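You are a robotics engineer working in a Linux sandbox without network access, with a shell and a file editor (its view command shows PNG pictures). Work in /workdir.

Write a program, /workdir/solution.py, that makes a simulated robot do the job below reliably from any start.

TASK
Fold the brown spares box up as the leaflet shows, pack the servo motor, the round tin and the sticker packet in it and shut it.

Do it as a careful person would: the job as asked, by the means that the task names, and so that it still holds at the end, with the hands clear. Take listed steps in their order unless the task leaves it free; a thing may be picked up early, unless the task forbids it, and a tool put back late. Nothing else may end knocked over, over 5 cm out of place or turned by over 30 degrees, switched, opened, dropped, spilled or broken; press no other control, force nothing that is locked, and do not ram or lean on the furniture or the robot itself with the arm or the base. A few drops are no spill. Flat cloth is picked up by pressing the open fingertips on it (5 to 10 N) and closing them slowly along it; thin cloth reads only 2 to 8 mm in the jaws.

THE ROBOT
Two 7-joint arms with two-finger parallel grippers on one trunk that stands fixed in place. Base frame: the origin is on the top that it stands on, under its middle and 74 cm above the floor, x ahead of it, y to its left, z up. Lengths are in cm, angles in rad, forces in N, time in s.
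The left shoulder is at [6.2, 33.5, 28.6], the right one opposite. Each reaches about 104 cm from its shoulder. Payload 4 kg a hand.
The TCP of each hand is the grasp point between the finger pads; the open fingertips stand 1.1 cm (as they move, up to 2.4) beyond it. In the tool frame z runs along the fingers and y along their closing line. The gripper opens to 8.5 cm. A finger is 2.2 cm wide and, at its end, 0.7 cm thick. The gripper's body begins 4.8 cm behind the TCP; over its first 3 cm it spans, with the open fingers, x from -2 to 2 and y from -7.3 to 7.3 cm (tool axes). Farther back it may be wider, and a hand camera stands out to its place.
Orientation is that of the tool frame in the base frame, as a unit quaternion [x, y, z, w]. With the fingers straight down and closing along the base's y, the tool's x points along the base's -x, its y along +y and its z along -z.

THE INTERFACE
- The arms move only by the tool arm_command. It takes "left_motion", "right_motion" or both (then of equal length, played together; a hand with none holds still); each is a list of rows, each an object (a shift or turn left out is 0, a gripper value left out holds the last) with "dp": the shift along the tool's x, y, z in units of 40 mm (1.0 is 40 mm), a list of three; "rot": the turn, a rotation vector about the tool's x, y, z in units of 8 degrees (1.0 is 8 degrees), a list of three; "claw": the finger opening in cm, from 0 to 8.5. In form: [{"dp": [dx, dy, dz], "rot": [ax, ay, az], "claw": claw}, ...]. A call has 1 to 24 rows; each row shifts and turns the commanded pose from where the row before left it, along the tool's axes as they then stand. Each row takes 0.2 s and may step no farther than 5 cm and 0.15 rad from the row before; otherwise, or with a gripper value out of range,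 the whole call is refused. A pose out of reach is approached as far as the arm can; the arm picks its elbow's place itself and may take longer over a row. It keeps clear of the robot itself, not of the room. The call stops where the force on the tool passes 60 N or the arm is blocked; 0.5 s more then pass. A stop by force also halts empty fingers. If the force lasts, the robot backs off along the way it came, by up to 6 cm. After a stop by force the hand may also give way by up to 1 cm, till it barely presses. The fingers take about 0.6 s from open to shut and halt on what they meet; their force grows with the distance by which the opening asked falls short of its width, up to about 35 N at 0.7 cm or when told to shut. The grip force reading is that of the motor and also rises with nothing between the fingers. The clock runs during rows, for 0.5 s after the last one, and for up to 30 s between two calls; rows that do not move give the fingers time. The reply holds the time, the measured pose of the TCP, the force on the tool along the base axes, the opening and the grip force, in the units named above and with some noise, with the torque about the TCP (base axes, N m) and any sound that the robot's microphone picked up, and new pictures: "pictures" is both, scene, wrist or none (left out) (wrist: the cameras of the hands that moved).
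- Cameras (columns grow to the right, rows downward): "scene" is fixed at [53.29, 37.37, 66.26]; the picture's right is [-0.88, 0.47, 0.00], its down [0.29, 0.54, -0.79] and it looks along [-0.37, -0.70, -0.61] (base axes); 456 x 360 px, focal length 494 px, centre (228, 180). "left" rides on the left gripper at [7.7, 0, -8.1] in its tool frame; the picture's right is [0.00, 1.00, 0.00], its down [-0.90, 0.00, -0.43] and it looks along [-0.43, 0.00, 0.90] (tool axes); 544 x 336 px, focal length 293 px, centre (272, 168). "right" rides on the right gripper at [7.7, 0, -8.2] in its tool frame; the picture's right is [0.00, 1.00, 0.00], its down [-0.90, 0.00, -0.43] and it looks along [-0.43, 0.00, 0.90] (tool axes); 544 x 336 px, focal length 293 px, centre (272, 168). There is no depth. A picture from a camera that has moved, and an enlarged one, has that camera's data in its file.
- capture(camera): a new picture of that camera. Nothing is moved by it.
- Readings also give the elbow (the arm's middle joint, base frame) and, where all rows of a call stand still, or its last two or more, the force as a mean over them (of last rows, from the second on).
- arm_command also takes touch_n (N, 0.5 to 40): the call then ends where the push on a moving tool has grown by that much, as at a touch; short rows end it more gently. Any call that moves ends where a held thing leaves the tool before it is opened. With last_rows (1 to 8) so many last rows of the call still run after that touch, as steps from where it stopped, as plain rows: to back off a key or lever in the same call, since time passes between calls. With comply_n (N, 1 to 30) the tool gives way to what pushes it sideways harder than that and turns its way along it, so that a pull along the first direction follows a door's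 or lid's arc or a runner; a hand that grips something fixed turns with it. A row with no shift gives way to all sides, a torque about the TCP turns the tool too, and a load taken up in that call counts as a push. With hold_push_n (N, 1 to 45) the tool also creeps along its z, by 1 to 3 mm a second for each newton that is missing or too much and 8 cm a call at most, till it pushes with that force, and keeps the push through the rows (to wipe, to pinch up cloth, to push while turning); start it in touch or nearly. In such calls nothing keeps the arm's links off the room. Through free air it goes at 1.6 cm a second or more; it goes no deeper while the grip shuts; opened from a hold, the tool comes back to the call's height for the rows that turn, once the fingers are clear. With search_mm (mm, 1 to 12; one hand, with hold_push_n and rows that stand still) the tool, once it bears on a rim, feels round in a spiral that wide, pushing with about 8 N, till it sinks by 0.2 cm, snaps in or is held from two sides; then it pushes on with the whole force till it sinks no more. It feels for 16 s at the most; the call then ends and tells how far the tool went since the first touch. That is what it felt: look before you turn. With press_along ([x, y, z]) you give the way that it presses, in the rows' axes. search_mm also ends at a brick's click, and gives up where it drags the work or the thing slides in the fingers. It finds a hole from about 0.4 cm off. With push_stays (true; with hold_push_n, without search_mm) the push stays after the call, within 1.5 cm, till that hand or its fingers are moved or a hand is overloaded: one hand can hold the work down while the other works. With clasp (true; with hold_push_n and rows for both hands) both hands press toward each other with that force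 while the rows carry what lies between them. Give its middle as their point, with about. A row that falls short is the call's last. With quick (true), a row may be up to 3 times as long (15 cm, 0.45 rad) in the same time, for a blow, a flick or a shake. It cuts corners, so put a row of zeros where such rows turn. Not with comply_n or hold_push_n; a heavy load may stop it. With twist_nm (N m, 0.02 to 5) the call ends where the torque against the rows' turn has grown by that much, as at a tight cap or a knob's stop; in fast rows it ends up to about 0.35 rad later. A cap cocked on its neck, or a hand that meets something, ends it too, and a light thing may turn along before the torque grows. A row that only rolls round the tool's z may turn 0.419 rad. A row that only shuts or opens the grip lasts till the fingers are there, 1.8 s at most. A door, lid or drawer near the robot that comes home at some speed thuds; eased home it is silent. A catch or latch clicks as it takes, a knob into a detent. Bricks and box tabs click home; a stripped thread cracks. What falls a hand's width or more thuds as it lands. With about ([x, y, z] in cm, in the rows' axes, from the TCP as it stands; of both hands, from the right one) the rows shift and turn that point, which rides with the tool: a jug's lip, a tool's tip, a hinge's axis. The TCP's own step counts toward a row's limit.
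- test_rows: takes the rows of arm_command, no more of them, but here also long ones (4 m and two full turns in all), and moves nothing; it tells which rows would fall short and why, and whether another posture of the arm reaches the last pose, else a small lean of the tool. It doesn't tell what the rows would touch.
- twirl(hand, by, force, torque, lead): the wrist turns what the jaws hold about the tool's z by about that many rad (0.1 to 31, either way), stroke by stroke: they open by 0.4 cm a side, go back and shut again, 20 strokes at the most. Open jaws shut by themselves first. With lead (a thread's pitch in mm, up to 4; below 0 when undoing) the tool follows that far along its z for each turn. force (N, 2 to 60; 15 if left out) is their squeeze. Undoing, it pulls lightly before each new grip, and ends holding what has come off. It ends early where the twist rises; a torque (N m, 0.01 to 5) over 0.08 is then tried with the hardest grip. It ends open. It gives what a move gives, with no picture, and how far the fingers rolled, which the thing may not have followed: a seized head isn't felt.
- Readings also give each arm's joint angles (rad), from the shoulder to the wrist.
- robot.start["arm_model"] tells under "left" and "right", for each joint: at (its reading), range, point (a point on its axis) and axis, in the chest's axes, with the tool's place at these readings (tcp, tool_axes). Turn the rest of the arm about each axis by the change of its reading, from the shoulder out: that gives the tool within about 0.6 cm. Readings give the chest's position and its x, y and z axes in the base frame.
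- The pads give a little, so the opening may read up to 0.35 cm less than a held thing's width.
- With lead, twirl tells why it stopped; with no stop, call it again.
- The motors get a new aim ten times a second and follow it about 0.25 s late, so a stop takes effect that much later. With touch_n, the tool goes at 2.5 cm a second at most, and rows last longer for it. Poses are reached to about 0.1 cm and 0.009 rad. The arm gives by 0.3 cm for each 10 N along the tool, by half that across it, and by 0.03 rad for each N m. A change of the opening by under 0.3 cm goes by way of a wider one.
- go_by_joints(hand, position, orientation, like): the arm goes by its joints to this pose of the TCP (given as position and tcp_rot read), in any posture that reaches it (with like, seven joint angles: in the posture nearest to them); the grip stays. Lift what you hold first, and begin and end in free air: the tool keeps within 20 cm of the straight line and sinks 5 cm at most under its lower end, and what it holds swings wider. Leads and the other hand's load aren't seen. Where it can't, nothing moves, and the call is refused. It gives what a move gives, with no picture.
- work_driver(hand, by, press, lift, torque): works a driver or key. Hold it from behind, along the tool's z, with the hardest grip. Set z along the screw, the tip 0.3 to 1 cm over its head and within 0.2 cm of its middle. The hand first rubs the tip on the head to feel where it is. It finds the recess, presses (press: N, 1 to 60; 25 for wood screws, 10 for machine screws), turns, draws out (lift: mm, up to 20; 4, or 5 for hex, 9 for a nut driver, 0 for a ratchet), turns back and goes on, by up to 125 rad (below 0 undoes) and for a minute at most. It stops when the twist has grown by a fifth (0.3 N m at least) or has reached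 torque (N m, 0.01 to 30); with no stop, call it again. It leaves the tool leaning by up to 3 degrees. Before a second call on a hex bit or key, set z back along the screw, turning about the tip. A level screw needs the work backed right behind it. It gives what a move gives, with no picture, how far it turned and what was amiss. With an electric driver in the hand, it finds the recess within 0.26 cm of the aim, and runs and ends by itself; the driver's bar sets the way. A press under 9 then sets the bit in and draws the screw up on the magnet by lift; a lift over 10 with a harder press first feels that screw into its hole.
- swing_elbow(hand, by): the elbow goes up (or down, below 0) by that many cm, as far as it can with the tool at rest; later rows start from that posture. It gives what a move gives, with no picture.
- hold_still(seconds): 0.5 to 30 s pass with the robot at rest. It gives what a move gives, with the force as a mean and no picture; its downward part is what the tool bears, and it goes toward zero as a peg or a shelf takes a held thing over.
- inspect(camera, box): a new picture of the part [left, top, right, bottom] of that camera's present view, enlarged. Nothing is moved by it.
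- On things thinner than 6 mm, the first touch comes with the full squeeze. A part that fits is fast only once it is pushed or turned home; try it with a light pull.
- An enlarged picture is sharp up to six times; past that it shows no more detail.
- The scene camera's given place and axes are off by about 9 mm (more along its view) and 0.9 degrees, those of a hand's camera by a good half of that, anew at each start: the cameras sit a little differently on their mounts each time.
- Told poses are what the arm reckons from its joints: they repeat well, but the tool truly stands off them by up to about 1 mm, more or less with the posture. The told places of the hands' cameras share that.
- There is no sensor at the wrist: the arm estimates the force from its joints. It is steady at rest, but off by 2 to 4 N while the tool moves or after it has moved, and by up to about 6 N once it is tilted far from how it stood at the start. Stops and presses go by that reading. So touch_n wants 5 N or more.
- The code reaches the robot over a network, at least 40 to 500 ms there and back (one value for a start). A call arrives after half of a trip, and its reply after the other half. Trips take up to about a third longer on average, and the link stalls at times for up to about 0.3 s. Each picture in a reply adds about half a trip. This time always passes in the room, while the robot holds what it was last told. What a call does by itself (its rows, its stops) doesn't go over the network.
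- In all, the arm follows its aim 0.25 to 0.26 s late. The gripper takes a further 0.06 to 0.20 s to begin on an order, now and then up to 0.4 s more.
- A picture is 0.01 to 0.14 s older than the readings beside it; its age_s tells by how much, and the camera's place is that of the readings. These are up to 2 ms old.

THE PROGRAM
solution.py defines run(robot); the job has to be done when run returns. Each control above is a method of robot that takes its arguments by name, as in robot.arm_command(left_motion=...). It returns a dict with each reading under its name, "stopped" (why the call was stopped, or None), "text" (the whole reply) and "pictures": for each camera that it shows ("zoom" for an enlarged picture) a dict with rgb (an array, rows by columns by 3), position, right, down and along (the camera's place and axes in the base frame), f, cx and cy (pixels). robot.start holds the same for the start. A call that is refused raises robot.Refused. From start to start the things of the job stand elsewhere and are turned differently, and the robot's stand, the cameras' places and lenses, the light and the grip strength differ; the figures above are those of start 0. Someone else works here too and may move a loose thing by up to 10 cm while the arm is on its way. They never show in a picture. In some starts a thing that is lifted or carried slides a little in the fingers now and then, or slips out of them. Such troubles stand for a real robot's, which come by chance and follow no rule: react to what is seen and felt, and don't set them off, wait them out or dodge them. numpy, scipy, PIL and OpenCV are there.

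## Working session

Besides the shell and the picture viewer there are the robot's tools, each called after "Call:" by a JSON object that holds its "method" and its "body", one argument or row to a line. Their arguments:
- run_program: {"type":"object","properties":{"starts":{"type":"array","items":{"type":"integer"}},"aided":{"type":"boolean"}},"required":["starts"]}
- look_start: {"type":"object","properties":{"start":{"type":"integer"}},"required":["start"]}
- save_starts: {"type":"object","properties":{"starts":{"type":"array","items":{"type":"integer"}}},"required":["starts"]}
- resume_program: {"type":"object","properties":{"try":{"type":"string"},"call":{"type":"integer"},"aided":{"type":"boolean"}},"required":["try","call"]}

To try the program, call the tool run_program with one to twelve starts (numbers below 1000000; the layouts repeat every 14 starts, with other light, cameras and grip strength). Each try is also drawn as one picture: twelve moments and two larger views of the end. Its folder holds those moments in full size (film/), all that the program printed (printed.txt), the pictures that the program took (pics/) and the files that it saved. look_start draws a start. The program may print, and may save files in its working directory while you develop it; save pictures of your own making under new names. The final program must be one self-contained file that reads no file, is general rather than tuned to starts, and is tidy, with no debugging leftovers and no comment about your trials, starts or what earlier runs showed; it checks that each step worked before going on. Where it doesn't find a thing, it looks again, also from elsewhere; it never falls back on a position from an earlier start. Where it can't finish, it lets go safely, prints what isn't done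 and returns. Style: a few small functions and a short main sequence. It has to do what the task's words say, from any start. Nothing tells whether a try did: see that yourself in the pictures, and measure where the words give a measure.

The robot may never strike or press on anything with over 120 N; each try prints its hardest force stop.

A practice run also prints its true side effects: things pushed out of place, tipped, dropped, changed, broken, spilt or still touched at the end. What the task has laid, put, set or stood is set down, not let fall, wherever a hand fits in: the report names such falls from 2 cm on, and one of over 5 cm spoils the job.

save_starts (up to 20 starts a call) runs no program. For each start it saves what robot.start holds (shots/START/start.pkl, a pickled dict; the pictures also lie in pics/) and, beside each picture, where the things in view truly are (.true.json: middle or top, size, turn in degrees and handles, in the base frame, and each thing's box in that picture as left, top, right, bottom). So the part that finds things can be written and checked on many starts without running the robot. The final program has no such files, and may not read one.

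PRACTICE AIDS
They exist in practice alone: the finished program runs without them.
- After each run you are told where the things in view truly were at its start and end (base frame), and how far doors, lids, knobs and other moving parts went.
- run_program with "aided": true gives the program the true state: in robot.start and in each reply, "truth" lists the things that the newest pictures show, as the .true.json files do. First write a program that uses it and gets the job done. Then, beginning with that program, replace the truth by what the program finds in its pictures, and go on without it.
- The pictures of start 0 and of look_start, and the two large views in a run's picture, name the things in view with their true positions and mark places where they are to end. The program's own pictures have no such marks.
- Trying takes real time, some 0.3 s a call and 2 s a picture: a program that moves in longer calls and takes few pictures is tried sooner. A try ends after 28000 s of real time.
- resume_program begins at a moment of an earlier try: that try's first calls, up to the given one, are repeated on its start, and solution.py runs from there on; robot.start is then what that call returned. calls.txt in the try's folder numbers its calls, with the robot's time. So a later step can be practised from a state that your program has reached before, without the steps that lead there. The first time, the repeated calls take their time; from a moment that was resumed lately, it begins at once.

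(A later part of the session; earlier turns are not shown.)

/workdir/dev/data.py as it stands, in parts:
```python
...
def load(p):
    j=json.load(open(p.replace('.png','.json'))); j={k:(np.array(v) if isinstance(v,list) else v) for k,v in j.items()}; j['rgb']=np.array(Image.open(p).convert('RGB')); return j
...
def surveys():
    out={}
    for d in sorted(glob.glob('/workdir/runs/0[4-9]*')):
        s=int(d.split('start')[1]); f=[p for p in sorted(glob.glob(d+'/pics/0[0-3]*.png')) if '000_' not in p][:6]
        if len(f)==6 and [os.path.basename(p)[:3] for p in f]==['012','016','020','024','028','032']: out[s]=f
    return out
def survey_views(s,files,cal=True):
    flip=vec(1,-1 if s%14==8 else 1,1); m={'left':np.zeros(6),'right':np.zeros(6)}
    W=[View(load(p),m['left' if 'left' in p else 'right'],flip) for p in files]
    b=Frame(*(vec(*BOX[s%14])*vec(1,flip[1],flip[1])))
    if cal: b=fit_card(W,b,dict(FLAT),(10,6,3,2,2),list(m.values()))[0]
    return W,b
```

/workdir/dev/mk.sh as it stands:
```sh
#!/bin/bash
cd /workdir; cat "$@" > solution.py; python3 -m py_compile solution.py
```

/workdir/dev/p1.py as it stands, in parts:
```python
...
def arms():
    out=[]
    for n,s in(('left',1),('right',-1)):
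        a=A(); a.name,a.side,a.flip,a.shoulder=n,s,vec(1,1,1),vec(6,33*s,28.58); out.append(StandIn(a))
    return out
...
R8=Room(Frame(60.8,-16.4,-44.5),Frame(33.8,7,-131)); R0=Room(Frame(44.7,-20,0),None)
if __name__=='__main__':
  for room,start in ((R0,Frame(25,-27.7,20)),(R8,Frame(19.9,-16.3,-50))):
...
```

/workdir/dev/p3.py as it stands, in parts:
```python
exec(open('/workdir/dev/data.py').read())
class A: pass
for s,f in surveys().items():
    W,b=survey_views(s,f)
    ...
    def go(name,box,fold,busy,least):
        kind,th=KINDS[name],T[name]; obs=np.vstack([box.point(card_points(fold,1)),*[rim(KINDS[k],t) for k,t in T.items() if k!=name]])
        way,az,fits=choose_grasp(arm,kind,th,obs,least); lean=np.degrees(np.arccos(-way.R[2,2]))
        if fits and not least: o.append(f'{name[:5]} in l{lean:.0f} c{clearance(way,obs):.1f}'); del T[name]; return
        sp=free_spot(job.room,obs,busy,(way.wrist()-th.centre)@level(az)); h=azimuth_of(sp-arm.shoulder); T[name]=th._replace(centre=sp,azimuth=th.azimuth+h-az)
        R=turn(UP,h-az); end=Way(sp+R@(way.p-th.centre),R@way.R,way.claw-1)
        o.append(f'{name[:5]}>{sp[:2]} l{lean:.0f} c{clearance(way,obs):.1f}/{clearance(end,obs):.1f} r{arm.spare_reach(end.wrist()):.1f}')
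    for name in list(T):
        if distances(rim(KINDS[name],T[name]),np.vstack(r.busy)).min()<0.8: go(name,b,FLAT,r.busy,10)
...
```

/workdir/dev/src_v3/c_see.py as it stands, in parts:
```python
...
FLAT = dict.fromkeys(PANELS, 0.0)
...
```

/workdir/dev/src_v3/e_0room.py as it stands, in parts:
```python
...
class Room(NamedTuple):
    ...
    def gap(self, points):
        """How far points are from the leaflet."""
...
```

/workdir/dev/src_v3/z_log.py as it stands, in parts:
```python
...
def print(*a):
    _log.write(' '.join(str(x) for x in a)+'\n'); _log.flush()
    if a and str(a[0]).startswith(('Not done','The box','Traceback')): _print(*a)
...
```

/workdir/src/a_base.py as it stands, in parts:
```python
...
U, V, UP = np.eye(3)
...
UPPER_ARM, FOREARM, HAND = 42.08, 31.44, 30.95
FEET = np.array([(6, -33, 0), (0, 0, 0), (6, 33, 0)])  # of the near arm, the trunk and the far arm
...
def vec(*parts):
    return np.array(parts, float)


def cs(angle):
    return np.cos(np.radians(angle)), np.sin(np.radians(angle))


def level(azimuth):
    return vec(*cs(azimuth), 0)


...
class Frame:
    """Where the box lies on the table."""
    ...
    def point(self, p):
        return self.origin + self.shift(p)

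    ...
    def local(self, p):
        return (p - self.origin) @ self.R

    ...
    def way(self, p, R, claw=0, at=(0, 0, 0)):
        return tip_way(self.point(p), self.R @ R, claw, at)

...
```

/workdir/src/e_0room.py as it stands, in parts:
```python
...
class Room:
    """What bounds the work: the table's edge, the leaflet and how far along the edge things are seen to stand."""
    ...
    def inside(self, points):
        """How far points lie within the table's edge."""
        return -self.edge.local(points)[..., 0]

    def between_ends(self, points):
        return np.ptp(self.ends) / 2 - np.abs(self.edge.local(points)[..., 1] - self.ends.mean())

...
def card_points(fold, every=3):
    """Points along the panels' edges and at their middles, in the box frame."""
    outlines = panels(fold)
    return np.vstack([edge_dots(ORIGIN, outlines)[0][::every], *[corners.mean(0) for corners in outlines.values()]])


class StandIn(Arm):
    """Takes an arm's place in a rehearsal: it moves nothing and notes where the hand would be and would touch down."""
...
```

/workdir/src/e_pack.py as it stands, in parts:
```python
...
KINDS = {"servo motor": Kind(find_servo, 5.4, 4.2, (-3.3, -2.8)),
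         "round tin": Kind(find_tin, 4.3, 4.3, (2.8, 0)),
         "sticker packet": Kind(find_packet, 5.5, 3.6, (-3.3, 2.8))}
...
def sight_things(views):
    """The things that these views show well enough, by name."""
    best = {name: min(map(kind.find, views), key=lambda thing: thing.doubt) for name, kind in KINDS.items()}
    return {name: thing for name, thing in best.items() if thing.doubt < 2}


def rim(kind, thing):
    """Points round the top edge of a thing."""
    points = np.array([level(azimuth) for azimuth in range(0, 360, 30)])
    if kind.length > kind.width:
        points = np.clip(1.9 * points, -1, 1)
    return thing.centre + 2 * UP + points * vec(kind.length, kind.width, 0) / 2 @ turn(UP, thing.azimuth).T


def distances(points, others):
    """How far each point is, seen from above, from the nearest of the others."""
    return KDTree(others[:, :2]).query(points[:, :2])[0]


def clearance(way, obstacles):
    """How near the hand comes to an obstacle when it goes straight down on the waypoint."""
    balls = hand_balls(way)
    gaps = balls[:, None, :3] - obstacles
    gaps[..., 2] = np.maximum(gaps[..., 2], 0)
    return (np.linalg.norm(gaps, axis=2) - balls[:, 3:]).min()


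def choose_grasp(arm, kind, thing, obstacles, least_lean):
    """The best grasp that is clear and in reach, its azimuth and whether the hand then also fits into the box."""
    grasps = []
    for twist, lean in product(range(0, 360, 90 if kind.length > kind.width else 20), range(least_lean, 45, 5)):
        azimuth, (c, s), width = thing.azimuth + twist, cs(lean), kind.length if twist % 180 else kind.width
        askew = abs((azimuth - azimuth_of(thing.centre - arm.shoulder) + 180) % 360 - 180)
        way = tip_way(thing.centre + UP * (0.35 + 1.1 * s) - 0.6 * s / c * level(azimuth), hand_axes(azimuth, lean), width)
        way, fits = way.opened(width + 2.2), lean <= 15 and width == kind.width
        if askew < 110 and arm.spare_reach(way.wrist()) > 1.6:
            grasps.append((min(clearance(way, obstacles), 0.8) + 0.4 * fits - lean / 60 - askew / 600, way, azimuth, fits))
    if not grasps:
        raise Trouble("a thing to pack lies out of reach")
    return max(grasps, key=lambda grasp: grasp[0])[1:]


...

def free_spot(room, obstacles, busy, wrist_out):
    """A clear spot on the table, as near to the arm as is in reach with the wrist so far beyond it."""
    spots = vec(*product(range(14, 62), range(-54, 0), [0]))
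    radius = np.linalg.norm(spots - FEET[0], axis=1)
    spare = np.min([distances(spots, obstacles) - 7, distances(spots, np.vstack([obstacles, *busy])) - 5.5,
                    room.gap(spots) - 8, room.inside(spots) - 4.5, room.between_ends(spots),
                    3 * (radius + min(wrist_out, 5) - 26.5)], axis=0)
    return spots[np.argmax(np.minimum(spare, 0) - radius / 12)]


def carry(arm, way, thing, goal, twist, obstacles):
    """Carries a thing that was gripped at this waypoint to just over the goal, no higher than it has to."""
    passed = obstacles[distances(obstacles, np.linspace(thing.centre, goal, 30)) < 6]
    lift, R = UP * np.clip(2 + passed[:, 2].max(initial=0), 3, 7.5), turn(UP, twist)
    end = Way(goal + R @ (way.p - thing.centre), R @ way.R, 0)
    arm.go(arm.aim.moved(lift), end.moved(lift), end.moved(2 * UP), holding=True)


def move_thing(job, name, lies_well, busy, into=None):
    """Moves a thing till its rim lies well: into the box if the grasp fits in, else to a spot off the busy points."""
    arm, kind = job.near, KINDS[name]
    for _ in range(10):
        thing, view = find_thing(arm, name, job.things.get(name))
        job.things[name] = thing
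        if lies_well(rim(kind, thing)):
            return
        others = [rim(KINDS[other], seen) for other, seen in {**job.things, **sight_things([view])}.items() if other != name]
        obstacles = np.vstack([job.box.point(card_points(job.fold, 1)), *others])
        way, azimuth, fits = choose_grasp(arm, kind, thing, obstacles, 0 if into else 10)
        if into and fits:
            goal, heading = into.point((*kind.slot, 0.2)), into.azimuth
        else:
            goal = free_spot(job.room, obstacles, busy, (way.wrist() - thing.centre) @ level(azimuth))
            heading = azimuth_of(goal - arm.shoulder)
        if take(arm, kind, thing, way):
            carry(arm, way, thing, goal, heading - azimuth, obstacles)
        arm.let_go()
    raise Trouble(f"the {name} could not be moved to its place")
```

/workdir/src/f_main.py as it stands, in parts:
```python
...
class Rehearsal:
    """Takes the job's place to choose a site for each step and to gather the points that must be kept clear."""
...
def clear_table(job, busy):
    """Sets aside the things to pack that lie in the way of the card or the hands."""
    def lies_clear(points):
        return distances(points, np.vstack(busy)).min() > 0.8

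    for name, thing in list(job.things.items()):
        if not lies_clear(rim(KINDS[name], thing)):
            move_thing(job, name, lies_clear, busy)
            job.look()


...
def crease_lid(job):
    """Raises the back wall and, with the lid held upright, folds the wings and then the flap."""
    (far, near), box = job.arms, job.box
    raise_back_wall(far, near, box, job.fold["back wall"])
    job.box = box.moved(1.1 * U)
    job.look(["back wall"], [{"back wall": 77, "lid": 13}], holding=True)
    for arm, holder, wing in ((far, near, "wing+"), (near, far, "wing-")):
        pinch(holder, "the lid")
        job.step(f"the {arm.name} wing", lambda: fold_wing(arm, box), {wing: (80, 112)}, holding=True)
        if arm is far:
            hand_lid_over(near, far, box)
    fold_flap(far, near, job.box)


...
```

```bash
cd /workdir; cat > dev/p4.py <<'E'
exec(open('/workdir/dev/data.py').read())
import sys
class A: pass
S=surveys()
def setup(s):
    W,b=survey_views(s,S[s])
    job=A(); job.arms=[]
    for n,sd in(('left',1),('right',-1)):
        a=A(); a.name,a.side,a.flip,a.shoulder=n,sd,vec(1,1,1),vec(6,33*sd,28.58); job.arms.append(StandIn(a))
    T=sight_things(W); job.box,job.fold,job.room=b,dict(FLAT),Room(W,b,T.values())
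    r=Rehearsal(job)
    for st in(fold_tray,fold_lid,shut_box): st(r)
    return W,b,T,job,r
if __name__=='__main__':
    s=int(sys.argv[1]); W,b,T,job,r=setup(s)
    K=12; im=np.full((90*K,75*K,3),255,np.uint8)
    def px(p): return (int((p[0]+2)*K),int((20-p[1])*K))
    g=vec(*product(np.arange(-2,73,.5),np.arange(-70,20,.5),[0]))
    for p,i,gp,e in zip(g,job.room.inside(g),job.room.gap(g),job.room.between_ends(g)):
        c=(200,200,200) if i<0 else (255,200,200) if gp<1 else (230,230,255) if e<0 else None
        if c: cv2.circle(im,px(p),3,c,-1)
    for p in np.vstack(r.busy): cv2.circle(im,px(p),1,(255,140,0),-1)
    for p in b.point(card_points(FLAT,1)): cv2.circle(im,px(p),2,(0,0,0),-1)
    fold={**r.fold,'back wall':32,'lid':0,'flap':60}
    for p in r.sites['the lid'].point(card_points(fold,1)): cv2.circle(im,px(p),2,(0,0,255),-1)
    for k,t in T.items():
        for p in rim(KINDS[k],t): cv2.circle(im,px(p),2,(0,150,0),-1)
        cv2.putText(im,k[:5],px(t.centre),0,.5,(0,100,0))
    cv2.circle(im,px(FEET[0]),8*K,(0,0,0),1);cv2.circle(im,px(FEET[0]),26*K,(120,120,120),1)
    for x in range(0,71,10): cv2.putText(im,str(x),px((x,18)),0,.5,(0,0,0)); cv2.line(im,px((x,20)),px((x,-70)),(225,225,225))
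    for y in range(-70,20,10): cv2.putText(im,str(y),px((-2,y)),0,.5,(0,0,0)); cv2.line(im,px((-2,y)),px((73,y)),(225,225,225))
    Image.fromarray(im).save('/workdir/dev/map.png'); print(job.room.edge.pose,job.room.leaflet and job.room.leaflet.pose,{k:v.pose for k,v in r.sites.items()})
E
python3 dev/p4.py 36; ls shots/36/pics shots/36
```

```text
[ 60.8 -16.4 -44.1] [  33.7    7.  -131. ] {'the far side': array([ 39. , -31. , -39.6]), 'the near side': array([ 39.5, -27.5, -29.6]), 'the far back ear': array([ 38. , -26.5, -31.6]), 'the near back ear': array([ 40. , -26.5, -23.6]), 'the far front ear': array([ 40. , -26.5, -23.6]), 'the near front ear': array([ 40. , -26.5, -23.6]), 'the sides': array([ 37.5, -31. , -33.6]), 'the front wall': array([ 39.5, -29. , -25.6]), 'the inner wall': array([ 37.5, -24. , -17.6]), 'the wings and the flap': array([ 33.5, -22. , -13.6]), 'the lid': array([ 38.5, -23.5,   4.4])}
shots/36:
pics
start.pkl

shots/36/pics:
000_left.json
000_left.png
000_left.true.json
000_right.json
000_right.png
000_right.true.json
000_scene.json
000_scene.png
000_scene.true.json
```

View /workdir/dev/map.png

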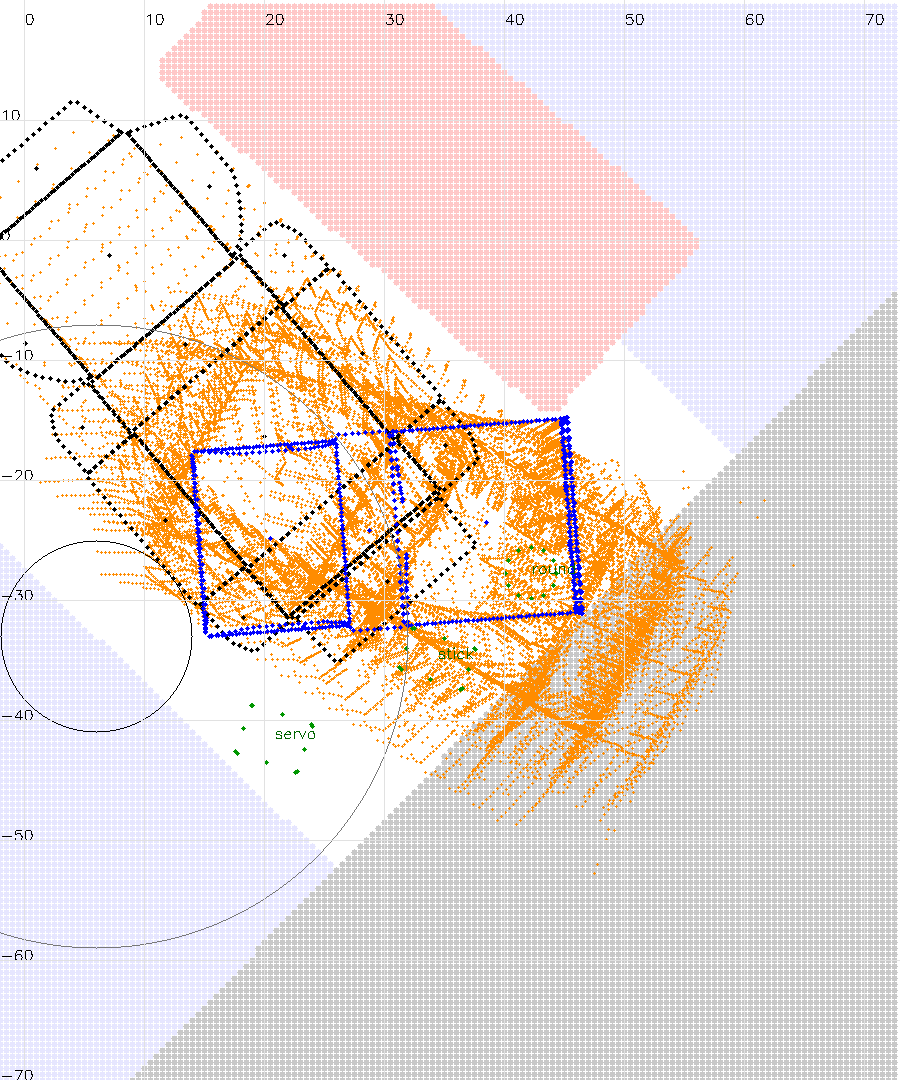

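```bash
cd /workdir; ls runs/065_start36 runs/065_start36/pics | head -60; python3 - <<'E'
from PIL import Image
import glob
f=['shots/36/pics/000_scene.png']+sorted(glob.glob('runs/065_start36/pics/0[0-3]*.png'))[3:9]
print(f)
W=Image.new('RGB',(544*3,360*3))
for i,p in enumerate(f): W.paste(Image.open(p),((i%3)*544,(i//3)*360))
W.save('dev/m.png')
E
```

```text
runs/065_start36:
calls.txt
film
film.png
log.txt
pics
printed.txt
solution.py
v025_thing.pkl
v028_thing.pkl
v036_thing.pkl
v040_look.pkl
v041_thing.pkl
v044_thing.pkl

runs/065_start36/pics:
000_left.json
000_left.png
000_right.json
000_right.png
000_scene.json
000_scene.png
012_right.json
012_right.png
016_right.json
016_right.png
020_right.json
020_right.png
024_left.json
024_left.png
028_left.json
028_left.png
032_left.json
032_left.png
033_left.json
033_left.png
038_left.json
038_left.png
049_left.json
049_left.png
052_right.json
052_right.png
054_left.json
054_left.png
055_left.json
055_left.png
059_left.json
059_left.png
['shots/36/pics/000_scene.png', 'runs/065_start36/pics/012_right.png', 'runs/065_start36/pics/016_right.png', 'runs/065_start36/pics/020_right.png', 'runs/065_start36/pics/024_left.png', 'runs/065_start36/pics/028_left.png', 'runs/065_start36/pics/032_left.png']
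```

View /workdir/dev/m.png

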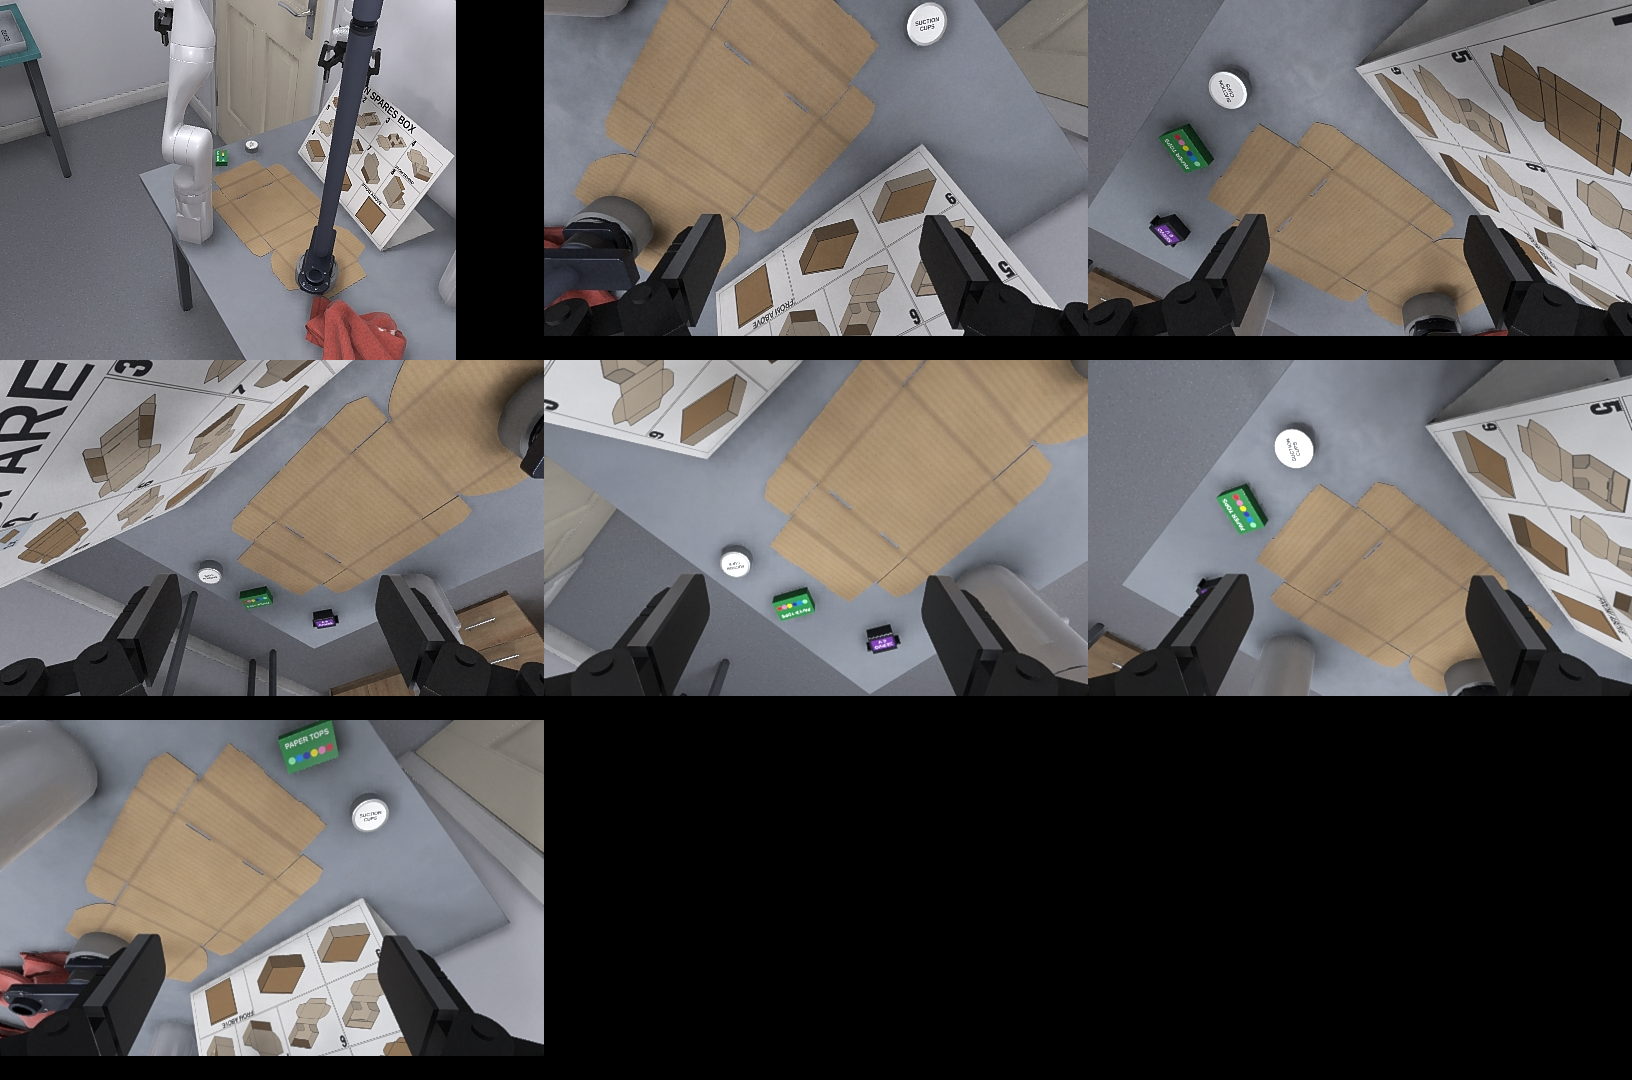

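```bash
cd /workdir; python3 - <<'E'
import re
p='src/e_pack.py'; s=open(p).read()
old=s[s.index('def free_spot'):s.index('def carry')]
new='''def free_spot(room, thing, obstacles, busy, lean):
    """The nearest clear spot on the table that is in reach of a hand leaning outward by this much."""
    spots = vec(*product(range(14, 62), range(-54, 0), [0]))
    wrist = np.linalg.norm(spots - FEET[0], axis=1) + HAND * cs(lean)[1]
    spare = np.min([distances(spots, obstacles) - 7, distances(spots, np.vstack([obstacles, *busy])) - 5.5,
                    room.gap(spots) - 8, room.inside(spots) - 4.5, room.between_ends(spots), 3 * (wrist - 27)], axis=0)
    return spots[np.argmax(np.minimum(spare, 0) - np.linalg.norm(spots - thing.centre, axis=1) / 12)]


'''
s=s.replace(old,new)
s=s.replace('''    arm, kind = job.near, KINDS[name]
''','''    arm, kind, least_lean = job.near, KINDS[name], 0 if into else 10
''').replace("obstacles, 0 if into else 10)","obstacles, least_lean)").replace("free_spot(job.room, obstacles, busy, (way.wrist() - thing.centre) @ level(azimuth))","free_spot(job.room, thing, obstacles, busy, least_lean)")
open(p,'w').write(s)
p='dev/p3.py'; s=open(p).read()
s=s.replace("free_spot(job.room,obs,busy,(way.wrist()-th.centre)@level(az))","free_spot(job.room,th,obs,busy,least)").replace("f'{name[:5]}>{sp[:2]} l","f'{name[:5]}{th.centre[:2]}>{sp[:2]} i{job.room.inside(sp):.1f} l")
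open(p,'w').write(s)
E
python3 dev/p3.py
```

```text
19 5 [-20.2  54.5] servo in l0 c3.9 round in l0 c5.6 stick[ 21.1 -39.7]>[ 32. -41.] i13.1 l20 c13.0/10.8 r14.1 stick in l0 c10.1
20 6 [-20.8  62.1] servo in l0 c3.6 round in l0 c2.6 stick in l10 c20.9
23 9 [-23.2  48.6] servo in l0 c4.0 round in l15 c5.9 stick[ 15.7 -37. ]>[ 33. -37.] i12.0 l30 c7.9/6.4 r19.0 stick in l0 c5.3
26 12 [-25.9  58.7] servo in l0 c11.7 round[ 18.5 -42.8]>[ 29. -48.] i15.7 l20 c3.4/4.1 r14.3 round in l0 c3.6 stick in l5 c23.7
28 0 [-23.5  55.1] servo in l5 c2.0 round in l0 c14.5 stick[ 18.5 -44.9]>[ 31. -45.] i13.9 l20 c16.3/15.4 r14.6 stick in l0 c14.3
29 1 [-23.8  60.7] servo in l0 c4.3 round in l0 c5.7 stick in l10 c20.5
17 3 [-20.9  53. ] servo in l10 c3.4 round in l0 c9.0 stick[ 16.8 -38.4]>[ 32. -41.] i12.5 l30 c11.4/11.1 r19.1 stick in l0 c10.1
18 4 [-21.5  55.7] servo in l0 c6.7 round in l0 c6.1 stick[ 19.  -42.5]>[ 31. -44.] i13.8 l20 c15.4/14.2 r14.2 stick in l0 c13.3
21 7 [-25.7  58.8] servo in l0 c5.9 round in l5 c9.6 stick[ 10.3 -51.5]>[ 27. -51.] i18.3 l15 c23.4/22.1 r11.8 stick in l0 c19.0
24 10 [-23.1  53.1] servo in l0 c2.8 round in l0 c12.8 stick in l15 c14.6
25 11 [-21.2  60.3] servo in l0 c5.1 round in l0 c1.5 stick[ 20. -48.]>[ 29. -48.] i16.4 l10 c20.9/18.2 r9.0 stick in l0 c15.6
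27 13 [-23.4  60.2] servo in l0 c5.0 round in l0 c3.3 stick in l10 c20.3
42 0 [-23.6  55.1] servo in l5 c1.8 round in l0 c14.3 stick in l15 c16.1
22 8 [-50.4  -2.5] round[ 42.1 -27.6]>[ 55. -14.] i5.9 l10 c4.2/16.5 r14.9 stick[ 34.2 -35.1]>[ 28. -46.] i2.7 l10 c3.1/4.2 r7.2 servo in l15 c3.6 round in l0 c8.0 stick in l0 c8.3
36 8 [-50.   -2.1] round[ 42.2 -27.8]>[ 54. -14.] i6.5 l10 c4.2/15.5 r15.9 stick[ 34.5 -34.9]>[ 28. -46.] i2.9 l10 c3.0/4.6 r7.2 servo[ 20.9 -41.6]>[ 33. -39.] i4.2 l20 c3.6/1.8 r14.5 servo in l0 c1.4 round in l0 c7.3 stick in l0 c8.1
50 8 [-51.2  -3. ] round[ 42.  -27.8]>[ 54. -13.] i7.5 l10 c4.0/15.8 r15.5 stick[ 34.5 -35.2]>[ 28. -45.] i2.8 l10 c3.3/3.8 r6.7 servo[ 21.5 -42. ]>[ 33. -38.] i4.3 l15 c3.2/1.7 r11.6 servo in l0 c3.5 round in l0 c7.1 stick in l5 c8.5
8 8 [-50.  -2.] round[ 42.  -27.4]>[ 54. -14.] i6.5 l10 c4.1/15.5 r15.9 stick[ 34.5 -34.9]>[ 28. -46.] i2.8 l10 c3.1/4.4 r7.2 servo[ 20.9 -41.8]>[ 33. -39.] i4.1 l20 c3.8/2.2 r14.5 servo in l0 c1.8 round in l0 c7.0 stick in l0 c8.6
30 2 [-19.9  52. ] servo in l0 c4.8 round in l5 c6.8 stick[ 17.8 -38.9]>[ 33. -38.] i11.8 l25 c12.1/7.6 r16.9 stick in l0 c7.1
33 5 [-20.1  54.8] servo in l0 c4.1 round in l0 c5.5 stick[ 21.4 -39.7]>[ 32. -41.] i13.3 l20 c12.9/10.8 r14.1 stick in l0 c10.1
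35 7 [-25.5  58.7] servo in l0 c5.6 round in l0 c9.5 stick[ 10.4 -51.1]>[ 27. -51.] i18.3 l15 c23.6/22.1 r11.8 stick in l0 c19.0
40 12 [-25.9  59.3] servo in l0 c11.9 round[ 18.8 -43. ]>[ 29. -48.] i16.2 l20 c3.6/4.1 r14.3 round in l0 c3.5 stick in l5 c24.1
43 1 [-24.1  60.5] servo in l0 c4.8 round in l0 c5.7 stick in l10 c20.7
64 8 [-50.9  -3. ] round[ 42.  -27.2]>[ 54. -13.] i7.1 l10 c4.2/15.8 r15.5 stick[ 34.3 -34.9]>[ 28. -45.] i2.5 l10 c3.1/3.8 r6.7 servo[ 21.6 -41.9]>[ 33. -38.] i4.0 l15 c3.2/1.7 r11.6 servo in l0 c3.5 round in l0 c7.1 stick in l5 c8.5
```

```bash
cd /workdir; python3 - <<'E'
p='src/e_pack.py'; s=open(p).read()
old=s[s.index('    spare = np.min([distances(spots, obstacles) - 7'):s.index('    return spots[np.argmax')]
new='''    spare = np.min([KDTree(obstacles).query(spots + 6 * UP)[0] - 7, distances(spots, np.vstack([obstacles, *busy])) - 5.5,
                    room.gap(spots) - 8, 2 * (room.inside(spots) - 4.5), room.between_ends(spots) + 1.5,
                    3 * (wrist - 27)], axis=0)
'''
s=s.replace(old,new)
open(p,'w').write(s)
E
sed -i 's/^for s,f in surveys().items():/import sys\nfor s,f in surveys().items():\n    if sys.argv[1:] and str(s%14) not in sys.argv[1:]: continue/' dev/p3.py; python3 dev/p3.py 8 9 7
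python3 - <<'E'
exec(open('/workdir/dev/data.py').read())
p=load('/workdir/runs/065_start36/pics/028_left.png')
for px in [(37,223)]:
    d=p['along']+p['right']*(px[0]-p['cx'])/p['f']+p['down']*(px[1]-p['cy'])/p['f']; q=p['position']-d*p['position'][2]/d[2]; q=q*vec(1,-1,1); print(q,Frame(60.8,-16.4,-44.1).local(q))
p=load('/workdir/runs/065_start36/pics/032_left.png')
for px in [(510,202)]:
    d=p['along']+p['right']*(px[0]-p['cx'])/p['f']+p['down']*(px[1]-p['cy'])/p['f']; q=p['position']-d*p['position'][2]/d[2]; q=q*vec(1,-1,1); print(q,Frame(60.8,-16.4,-44.1).local(q))
E
```

```text
23 9 [-23.2  48.6] servo in l0 c4.0 round in l15 c5.9 stick[ 15.7 -37. ]>[ 33. -37.] i12.0 l30 c7.9/6.4 r19.0 stick in l0 c5.3
21 7 [-25.7  58.8] servo in l0 c5.9 round in l5 c9.6 stick[ 10.3 -51.5]>[ 25. -53.] i20.3 l15 c23.4/24.6 r11.8 stick in l0 c21.5
22 8 [-50.4  -2.5] round[ 42.1 -27.6]>[ 55. -14.] i5.9 l10 c4.2/16.5 r14.9 stick[ 34.2 -35.1]>[ 21. -50.] i4.9 l10 c3.1/2.6 r4.3 servo in l15 c0.9 round in l0 c8.0 stick in l10 c14.3
36 8 [-50.   -2.1] round[ 42.2 -27.8]>[ 55. -13.] i6.5 l10 c4.2/16.7 r14.6 stick[ 34.5 -34.9]>[ 22. -50.] i4.5 l10 c3.0/3.0 r5.0 servo[ 20.9 -41.6]>[ 32. -40.] i4.2 l20 c1.4/2.7 r13.8 servo in l0 c2.1 round in l0 c8.6 stick in l5 c13.1
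50 8 [-51.2  -3. ] round[ 42.  -27.8]>[ 56. -14.] i5.4 l10 c4.0/17.4 r14.0 stick[ 34.5 -35.2]>[ 20. -50.] i4.8 l10 c3.3/2.0 r3.7 servo[ 21.5 -42. ]>[ 33. -38.] i4.3 l15 c0.5/1.7 r11.6 servo in l0 c3.5 round in l0 c8.3 stick in l10 c15.4
8 8 [-50.  -2.] round[ 42.  -27.4]>[ 55. -13.] i6.4 l10 c4.1/16.8 r14.6 stick[ 34.5 -34.9]>[ 22. -50.] i4.4 l10 c3.1/2.8 r5.0 servo[ 20.9 -41.8]>[ 33. -38.] i4.8 l20 c1.2/1.4 r14.3 servo in l0 c1.1 round in l0 c8.3 stick in l5 c13.6
35 7 [-25.5  58.7] servo in l0 c5.6 round in l0 c9.5 stick[ 10.4 -51.1]>[ 26. -52.] i19.3 l15 c23.6/23.3 r11.8 stick in l0 c20.3
64 8 [-50.9  -3. ] round[ 42.  -27.2]>[ 55. -12.] i7.1 l10 c4.2/17.1 r14.2 stick[ 34.3 -34.9]>[ 20. -50.] i4.6 l10 c3.1/2.1 r3.7 servo[ 21.6 -41.9]>[ 33. -37.] i4.7 l15 c0.6/1.0 r11.5 servo in l0 c3.6 round in l0 c8.4 stick in l10 c15.3
[ 22.1 -55.3   0. ] [ -0.7 -54.9   0. ]
[71.  -7.2  0. ] [ 0.9 13.7  0. ]
```

```bash
cd /workdir; python3 - <<'E'
p='src/e_pack.py'; s=open(p).read()
old=s[s.index('def free_spot'):s.index('def carry')]
new='''def free_spot(room, kind, thing, obstacles, busy, lean):
    """The nearest clear spot on the table that is in reach of a hand leaning outward by this much."""
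    spots, half = vec(*product(np.arange(14, 62, 0.5), np.arange(-54, 0, 0.5), [0])), kind.length / 2
    wrist = np.linalg.norm(spots - FEET[0], axis=1) + HAND * cs(lean)[1]
    spare = np.min([KDTree(obstacles).query(spots + 7 * UP)[0] - 7.2, room.gap(spots) - 8,
                    distances(spots, np.vstack([obstacles, *busy])) - half - 2.8,
                    2 * (room.inside(spots) - half - 1.6), 2 * room.between_ends(spots), 3 * (wrist - 27)], axis=0)
    return spots[np.argmax(np.minimum(spare, 0) - np.linalg.norm(spots - thing.centre, axis=1) / 30)]


'''
s=s.replace(old,new).replace("free_spot(job.room, thing,","free_spot(job.room, kind, thing,")
s=s.replace('''def clearance(way, obstacles):
    """How near the hand comes to an obstacle when it goes straight down on the waypoint."""''','''def clearance(way, room, obstacles):
    """How near the hand comes to the leaflet or an obstacle when it goes straight down on the waypoint."""''')
s=s.replace("    return (np.linalg.norm(gaps, axis=2) - balls[:, 3:]).min()","    return (np.minimum(np.linalg.norm(gaps, axis=2).min(1), room.gap(balls[:, :3])) - balls[:, 3]).min()")
s=s.replace("def choose_grasp(arm, kind, thing, obstacles, least_lean)","def choose_grasp(arm, room, kind, thing, obstacles, least_lean)").replace("choose_grasp(arm, kind,","choose_grasp(arm, job.room, kind,")
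s=s.replace("            grasps.append((min(clearance(way, obstacles), 0.8) + 0.4 * fits - lean / 60 - askew / 600, way, azimuth, fits))","            merit = min(clearance(way, room, obstacles), 0.8) + 0.4 * fits - lean / 60 - askew / 600\n            grasps.append((merit, way, azimuth, fits))")
open(p,'w').write(s)
p='src/f_main.py'; s=open(p).read()
s=s.replace('''    """Sets aside the things to pack that lie in the way of the card or the hands."""''','''    """Sets aside the things to pack that lie in the way of the card or the hands, the longest first."""''')
s=s.replace("for name, thing in list(job.things.items()):\n        if not lies_clear(rim(KINDS[name], thing)):","for name in sorted(job.things, key=lambda name: -KINDS[name].length):\n        if not lies_clear(rim(KINDS[name], job.things[name])):")
open(p,'w').write(s)
p='dev/p3.py'; s=open(p).read()
s=s.replace("free_spot(job.room,th","free_spot(job.room,kind,th").replace("choose_grasp(arm,","choose_grasp(arm,job.room,").replace("clearance(way,","clearance(way,job.room,").replace("clearance(end,","clearance(end,job.room,").replace("for name in list(T):","for name in sorted(T,key=lambda n:-KINDS[n].length):")
open(p,'w').write(s)
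E
python3 dev/p3.py
```

```text
19 5 [-20.2  54.5] servo in l0 c3.9 round in l0 c5.6 stick[ 21.1 -39.7]>[ 32.  -40.5] i13.1 l20 c13.0/10.3 r14.0 stick in l0 c9.6
20 6 [-20.8  62.1] servo in l0 c3.6 round in l0 c2.6 stick in l10 c20.9
23 9 [-23.2  48.6] servo in l0 c4.0 round in l15 c5.9 stick[ 15.7 -37. ]>[ 32.5 -38.5] i12.5 l30 c7.9/8.1 r18.8 stick in l0 c6.3
26 12 [-25.9  58.7] servo in l0 c11.7 round[ 18.5 -42.8]>[ 27.5 -49.5] i17.2 l20 c3.4/2.0 r14.0 round in l0 c1.4 stick in l5 c23.7
28 0 [-23.5  55.1] servo in l5 c2.0 round in l0 c14.5 stick[ 18.5 -44.9]>[ 30.  -45.5] i14.9 l20 c16.3/16.0 r14.0 stick in l0 c14.9
29 1 [-23.8  60.7] servo in l0 c4.3 round in l0 c5.7 stick in l10 c20.5
17 3 [-20.9  53. ] servo in l10 c3.4 round in l0 c9.0 stick[ 16.8 -38.4]>[ 32.  -40.5] i12.5 l30 c11.4/10.5 r18.9 stick in l0 c9.6
18 4 [-21.5  55.7] servo in l0 c6.7 round in l0 c6.1 stick[ 19.  -42.5]>[ 31.  -43.5] i13.8 l20 c15.4/13.7 r14.0 stick in lnan c12.8
21 7 [-25.7  58.8] servo in l0 c5.9 round in l5 c9.6 stick[ 10.3 -51.5]>[ 26.5 -51. ] i18.8 l15 c23.4/22.2 r11.5 stick in l0 c19.1
24 10 [-23.1  53.1] servo in l0 c2.8 round in l0 c12.8 stick in l15 c14.6
25 11 [-21.2  60.3] servo in l0 c5.1 round in l0 c1.5 stick[ 20. -48.]>[ 28.5 -48. ] i16.9 l10 c20.9/18.3 r8.5 stick in l0 c15.6
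27 13 [-23.4  60.2] servo in l0 c5.0 round in l0 c3.3 stick in l10 c20.3
42 0 [-23.6  55.1] servo in l5 c1.8 round in l0 c14.3 stick in l15 c16.1
22 8 [-50.4  -2.5] stick[ 34.2 -35.1]>[ 54.5 -14. ] i6.2 l10 c3.1/2.1 r15.4 round[ 42.1 -27.6]>[ 23.  -49.5] i3.8 l10 c4.2/2.4 r5.3 servo in l15 c2.1 round in l5 c13.1 stick in l0 c1.6
36 8 [-50.   -2.1] stick[ 34.5 -34.9]>[ 54.5 -13.5] i6.5 l10 c3.0/2.3 r15.2 round[ 42.2 -27.8]>[ 23.5 -49.5] i3.7 l10 c4.2/3.0 r5.7 servo[ 20.9 -41.6]>[ 32.5 -39. ] i4.6 l20 c2.7/1.8 r14.0 servo in l0 c1.4 round in l5 c12.5 stick in l0 c1.7
50 8 [-51.2  -3. ] stick[ 34.5 -35.2]>[ 54. -13.] i7.5 l10 c3.3/2.0 r15.5 round[ 42.  -27.8]>[ 27. -45.] i3.5 l10 c4.0/3.0 r5.8 servo[ 21.5 -42. ]>[ 32.5 -38.5] i4.3 l15 c3.8/2.1 r11.2 servo in l0 c3.4 round in l5 c8.7 stick in l0 c1.4
8 8 [-50.  -2.] stick[ 34.5 -34.9]>[ 54.5 -13.5] i6.4 l10 c3.1/2.3 r15.2 round[ 42.  -27.4]>[ 23.  -49.5] i4.0 l10 c4.1/2.6 r5.3 servo[ 20.9 -41.8]>[ 32.5 -39. ] i4.5 l20 c2.3/2.2 r14.0 servo in l0 c1.7 round in l5 c13.0 stick in l0 c1.7
30 2 [-19.9  52. ] servo in l0 c4.8 round in l5 c6.8 stick[ 17.8 -38.9]>[ 32.5 -38.5] i12.3 l25 c12.1/8.1 r16.5 stick in l0 c7.6
33 5 [-20.1  54.8] servo in l0 c4.1 round in l0 c5.5 stick[ 21.4 -39.7]>[ 32.  -40.5] i13.3 l20 c12.9/10.3 r14.0 stick in l0 c9.6
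35 7 [-25.5  58.7] servo in l0 c5.6 round in l0 c9.5 stick[ 10.4 -51.1]>[ 26.5 -51. ] i18.8 l15 c23.6/22.2 r11.5 stick in l0 c19.1
40 12 [-25.9  59.3] servo in l0 c11.9 round[ 18.8 -43. ]>[ 27.5 -49.5] i17.7 l20 c3.6/1.9 r14.0 round in l0 c1.4 stick in l5 c24.1
43 1 [-24.1  60.5] servo in l0 c4.8 round in l0 c5.7 stick in l10 c20.7
64 8 [-50.9  -3. ] stick[ 34.3 -34.9]>[ 54. -13.] i7.1 l10 c3.1/1.8 r15.5 round[ 42.  -27.2]>[ 22.  -49.5] i3.5 l10 c4.2/2.2 r4.6 servo[ 21.6 -41.9]>[ 32.5 -38. ] i4.4 l15 c1.9/1.7 r11.1 servo in l0 c3.5 round in l5 c14.1 stick in l0 c1.2/workdir/dev/p3.py:16: RuntimeWarning: invalid value encountered in arccos
  way,az,fits=choose_grasp(arm,job.room,kind,th,obs,least); lean=np.degrees(np.arccos(-way.R[2,2]))
```

```bash
cd /workdir; dev/mk.sh src/[a-f]_*.py src/z_log.py; rm -rf dev/src_v4; cp -r src dev/src_v4
```

```text
(no output)
```

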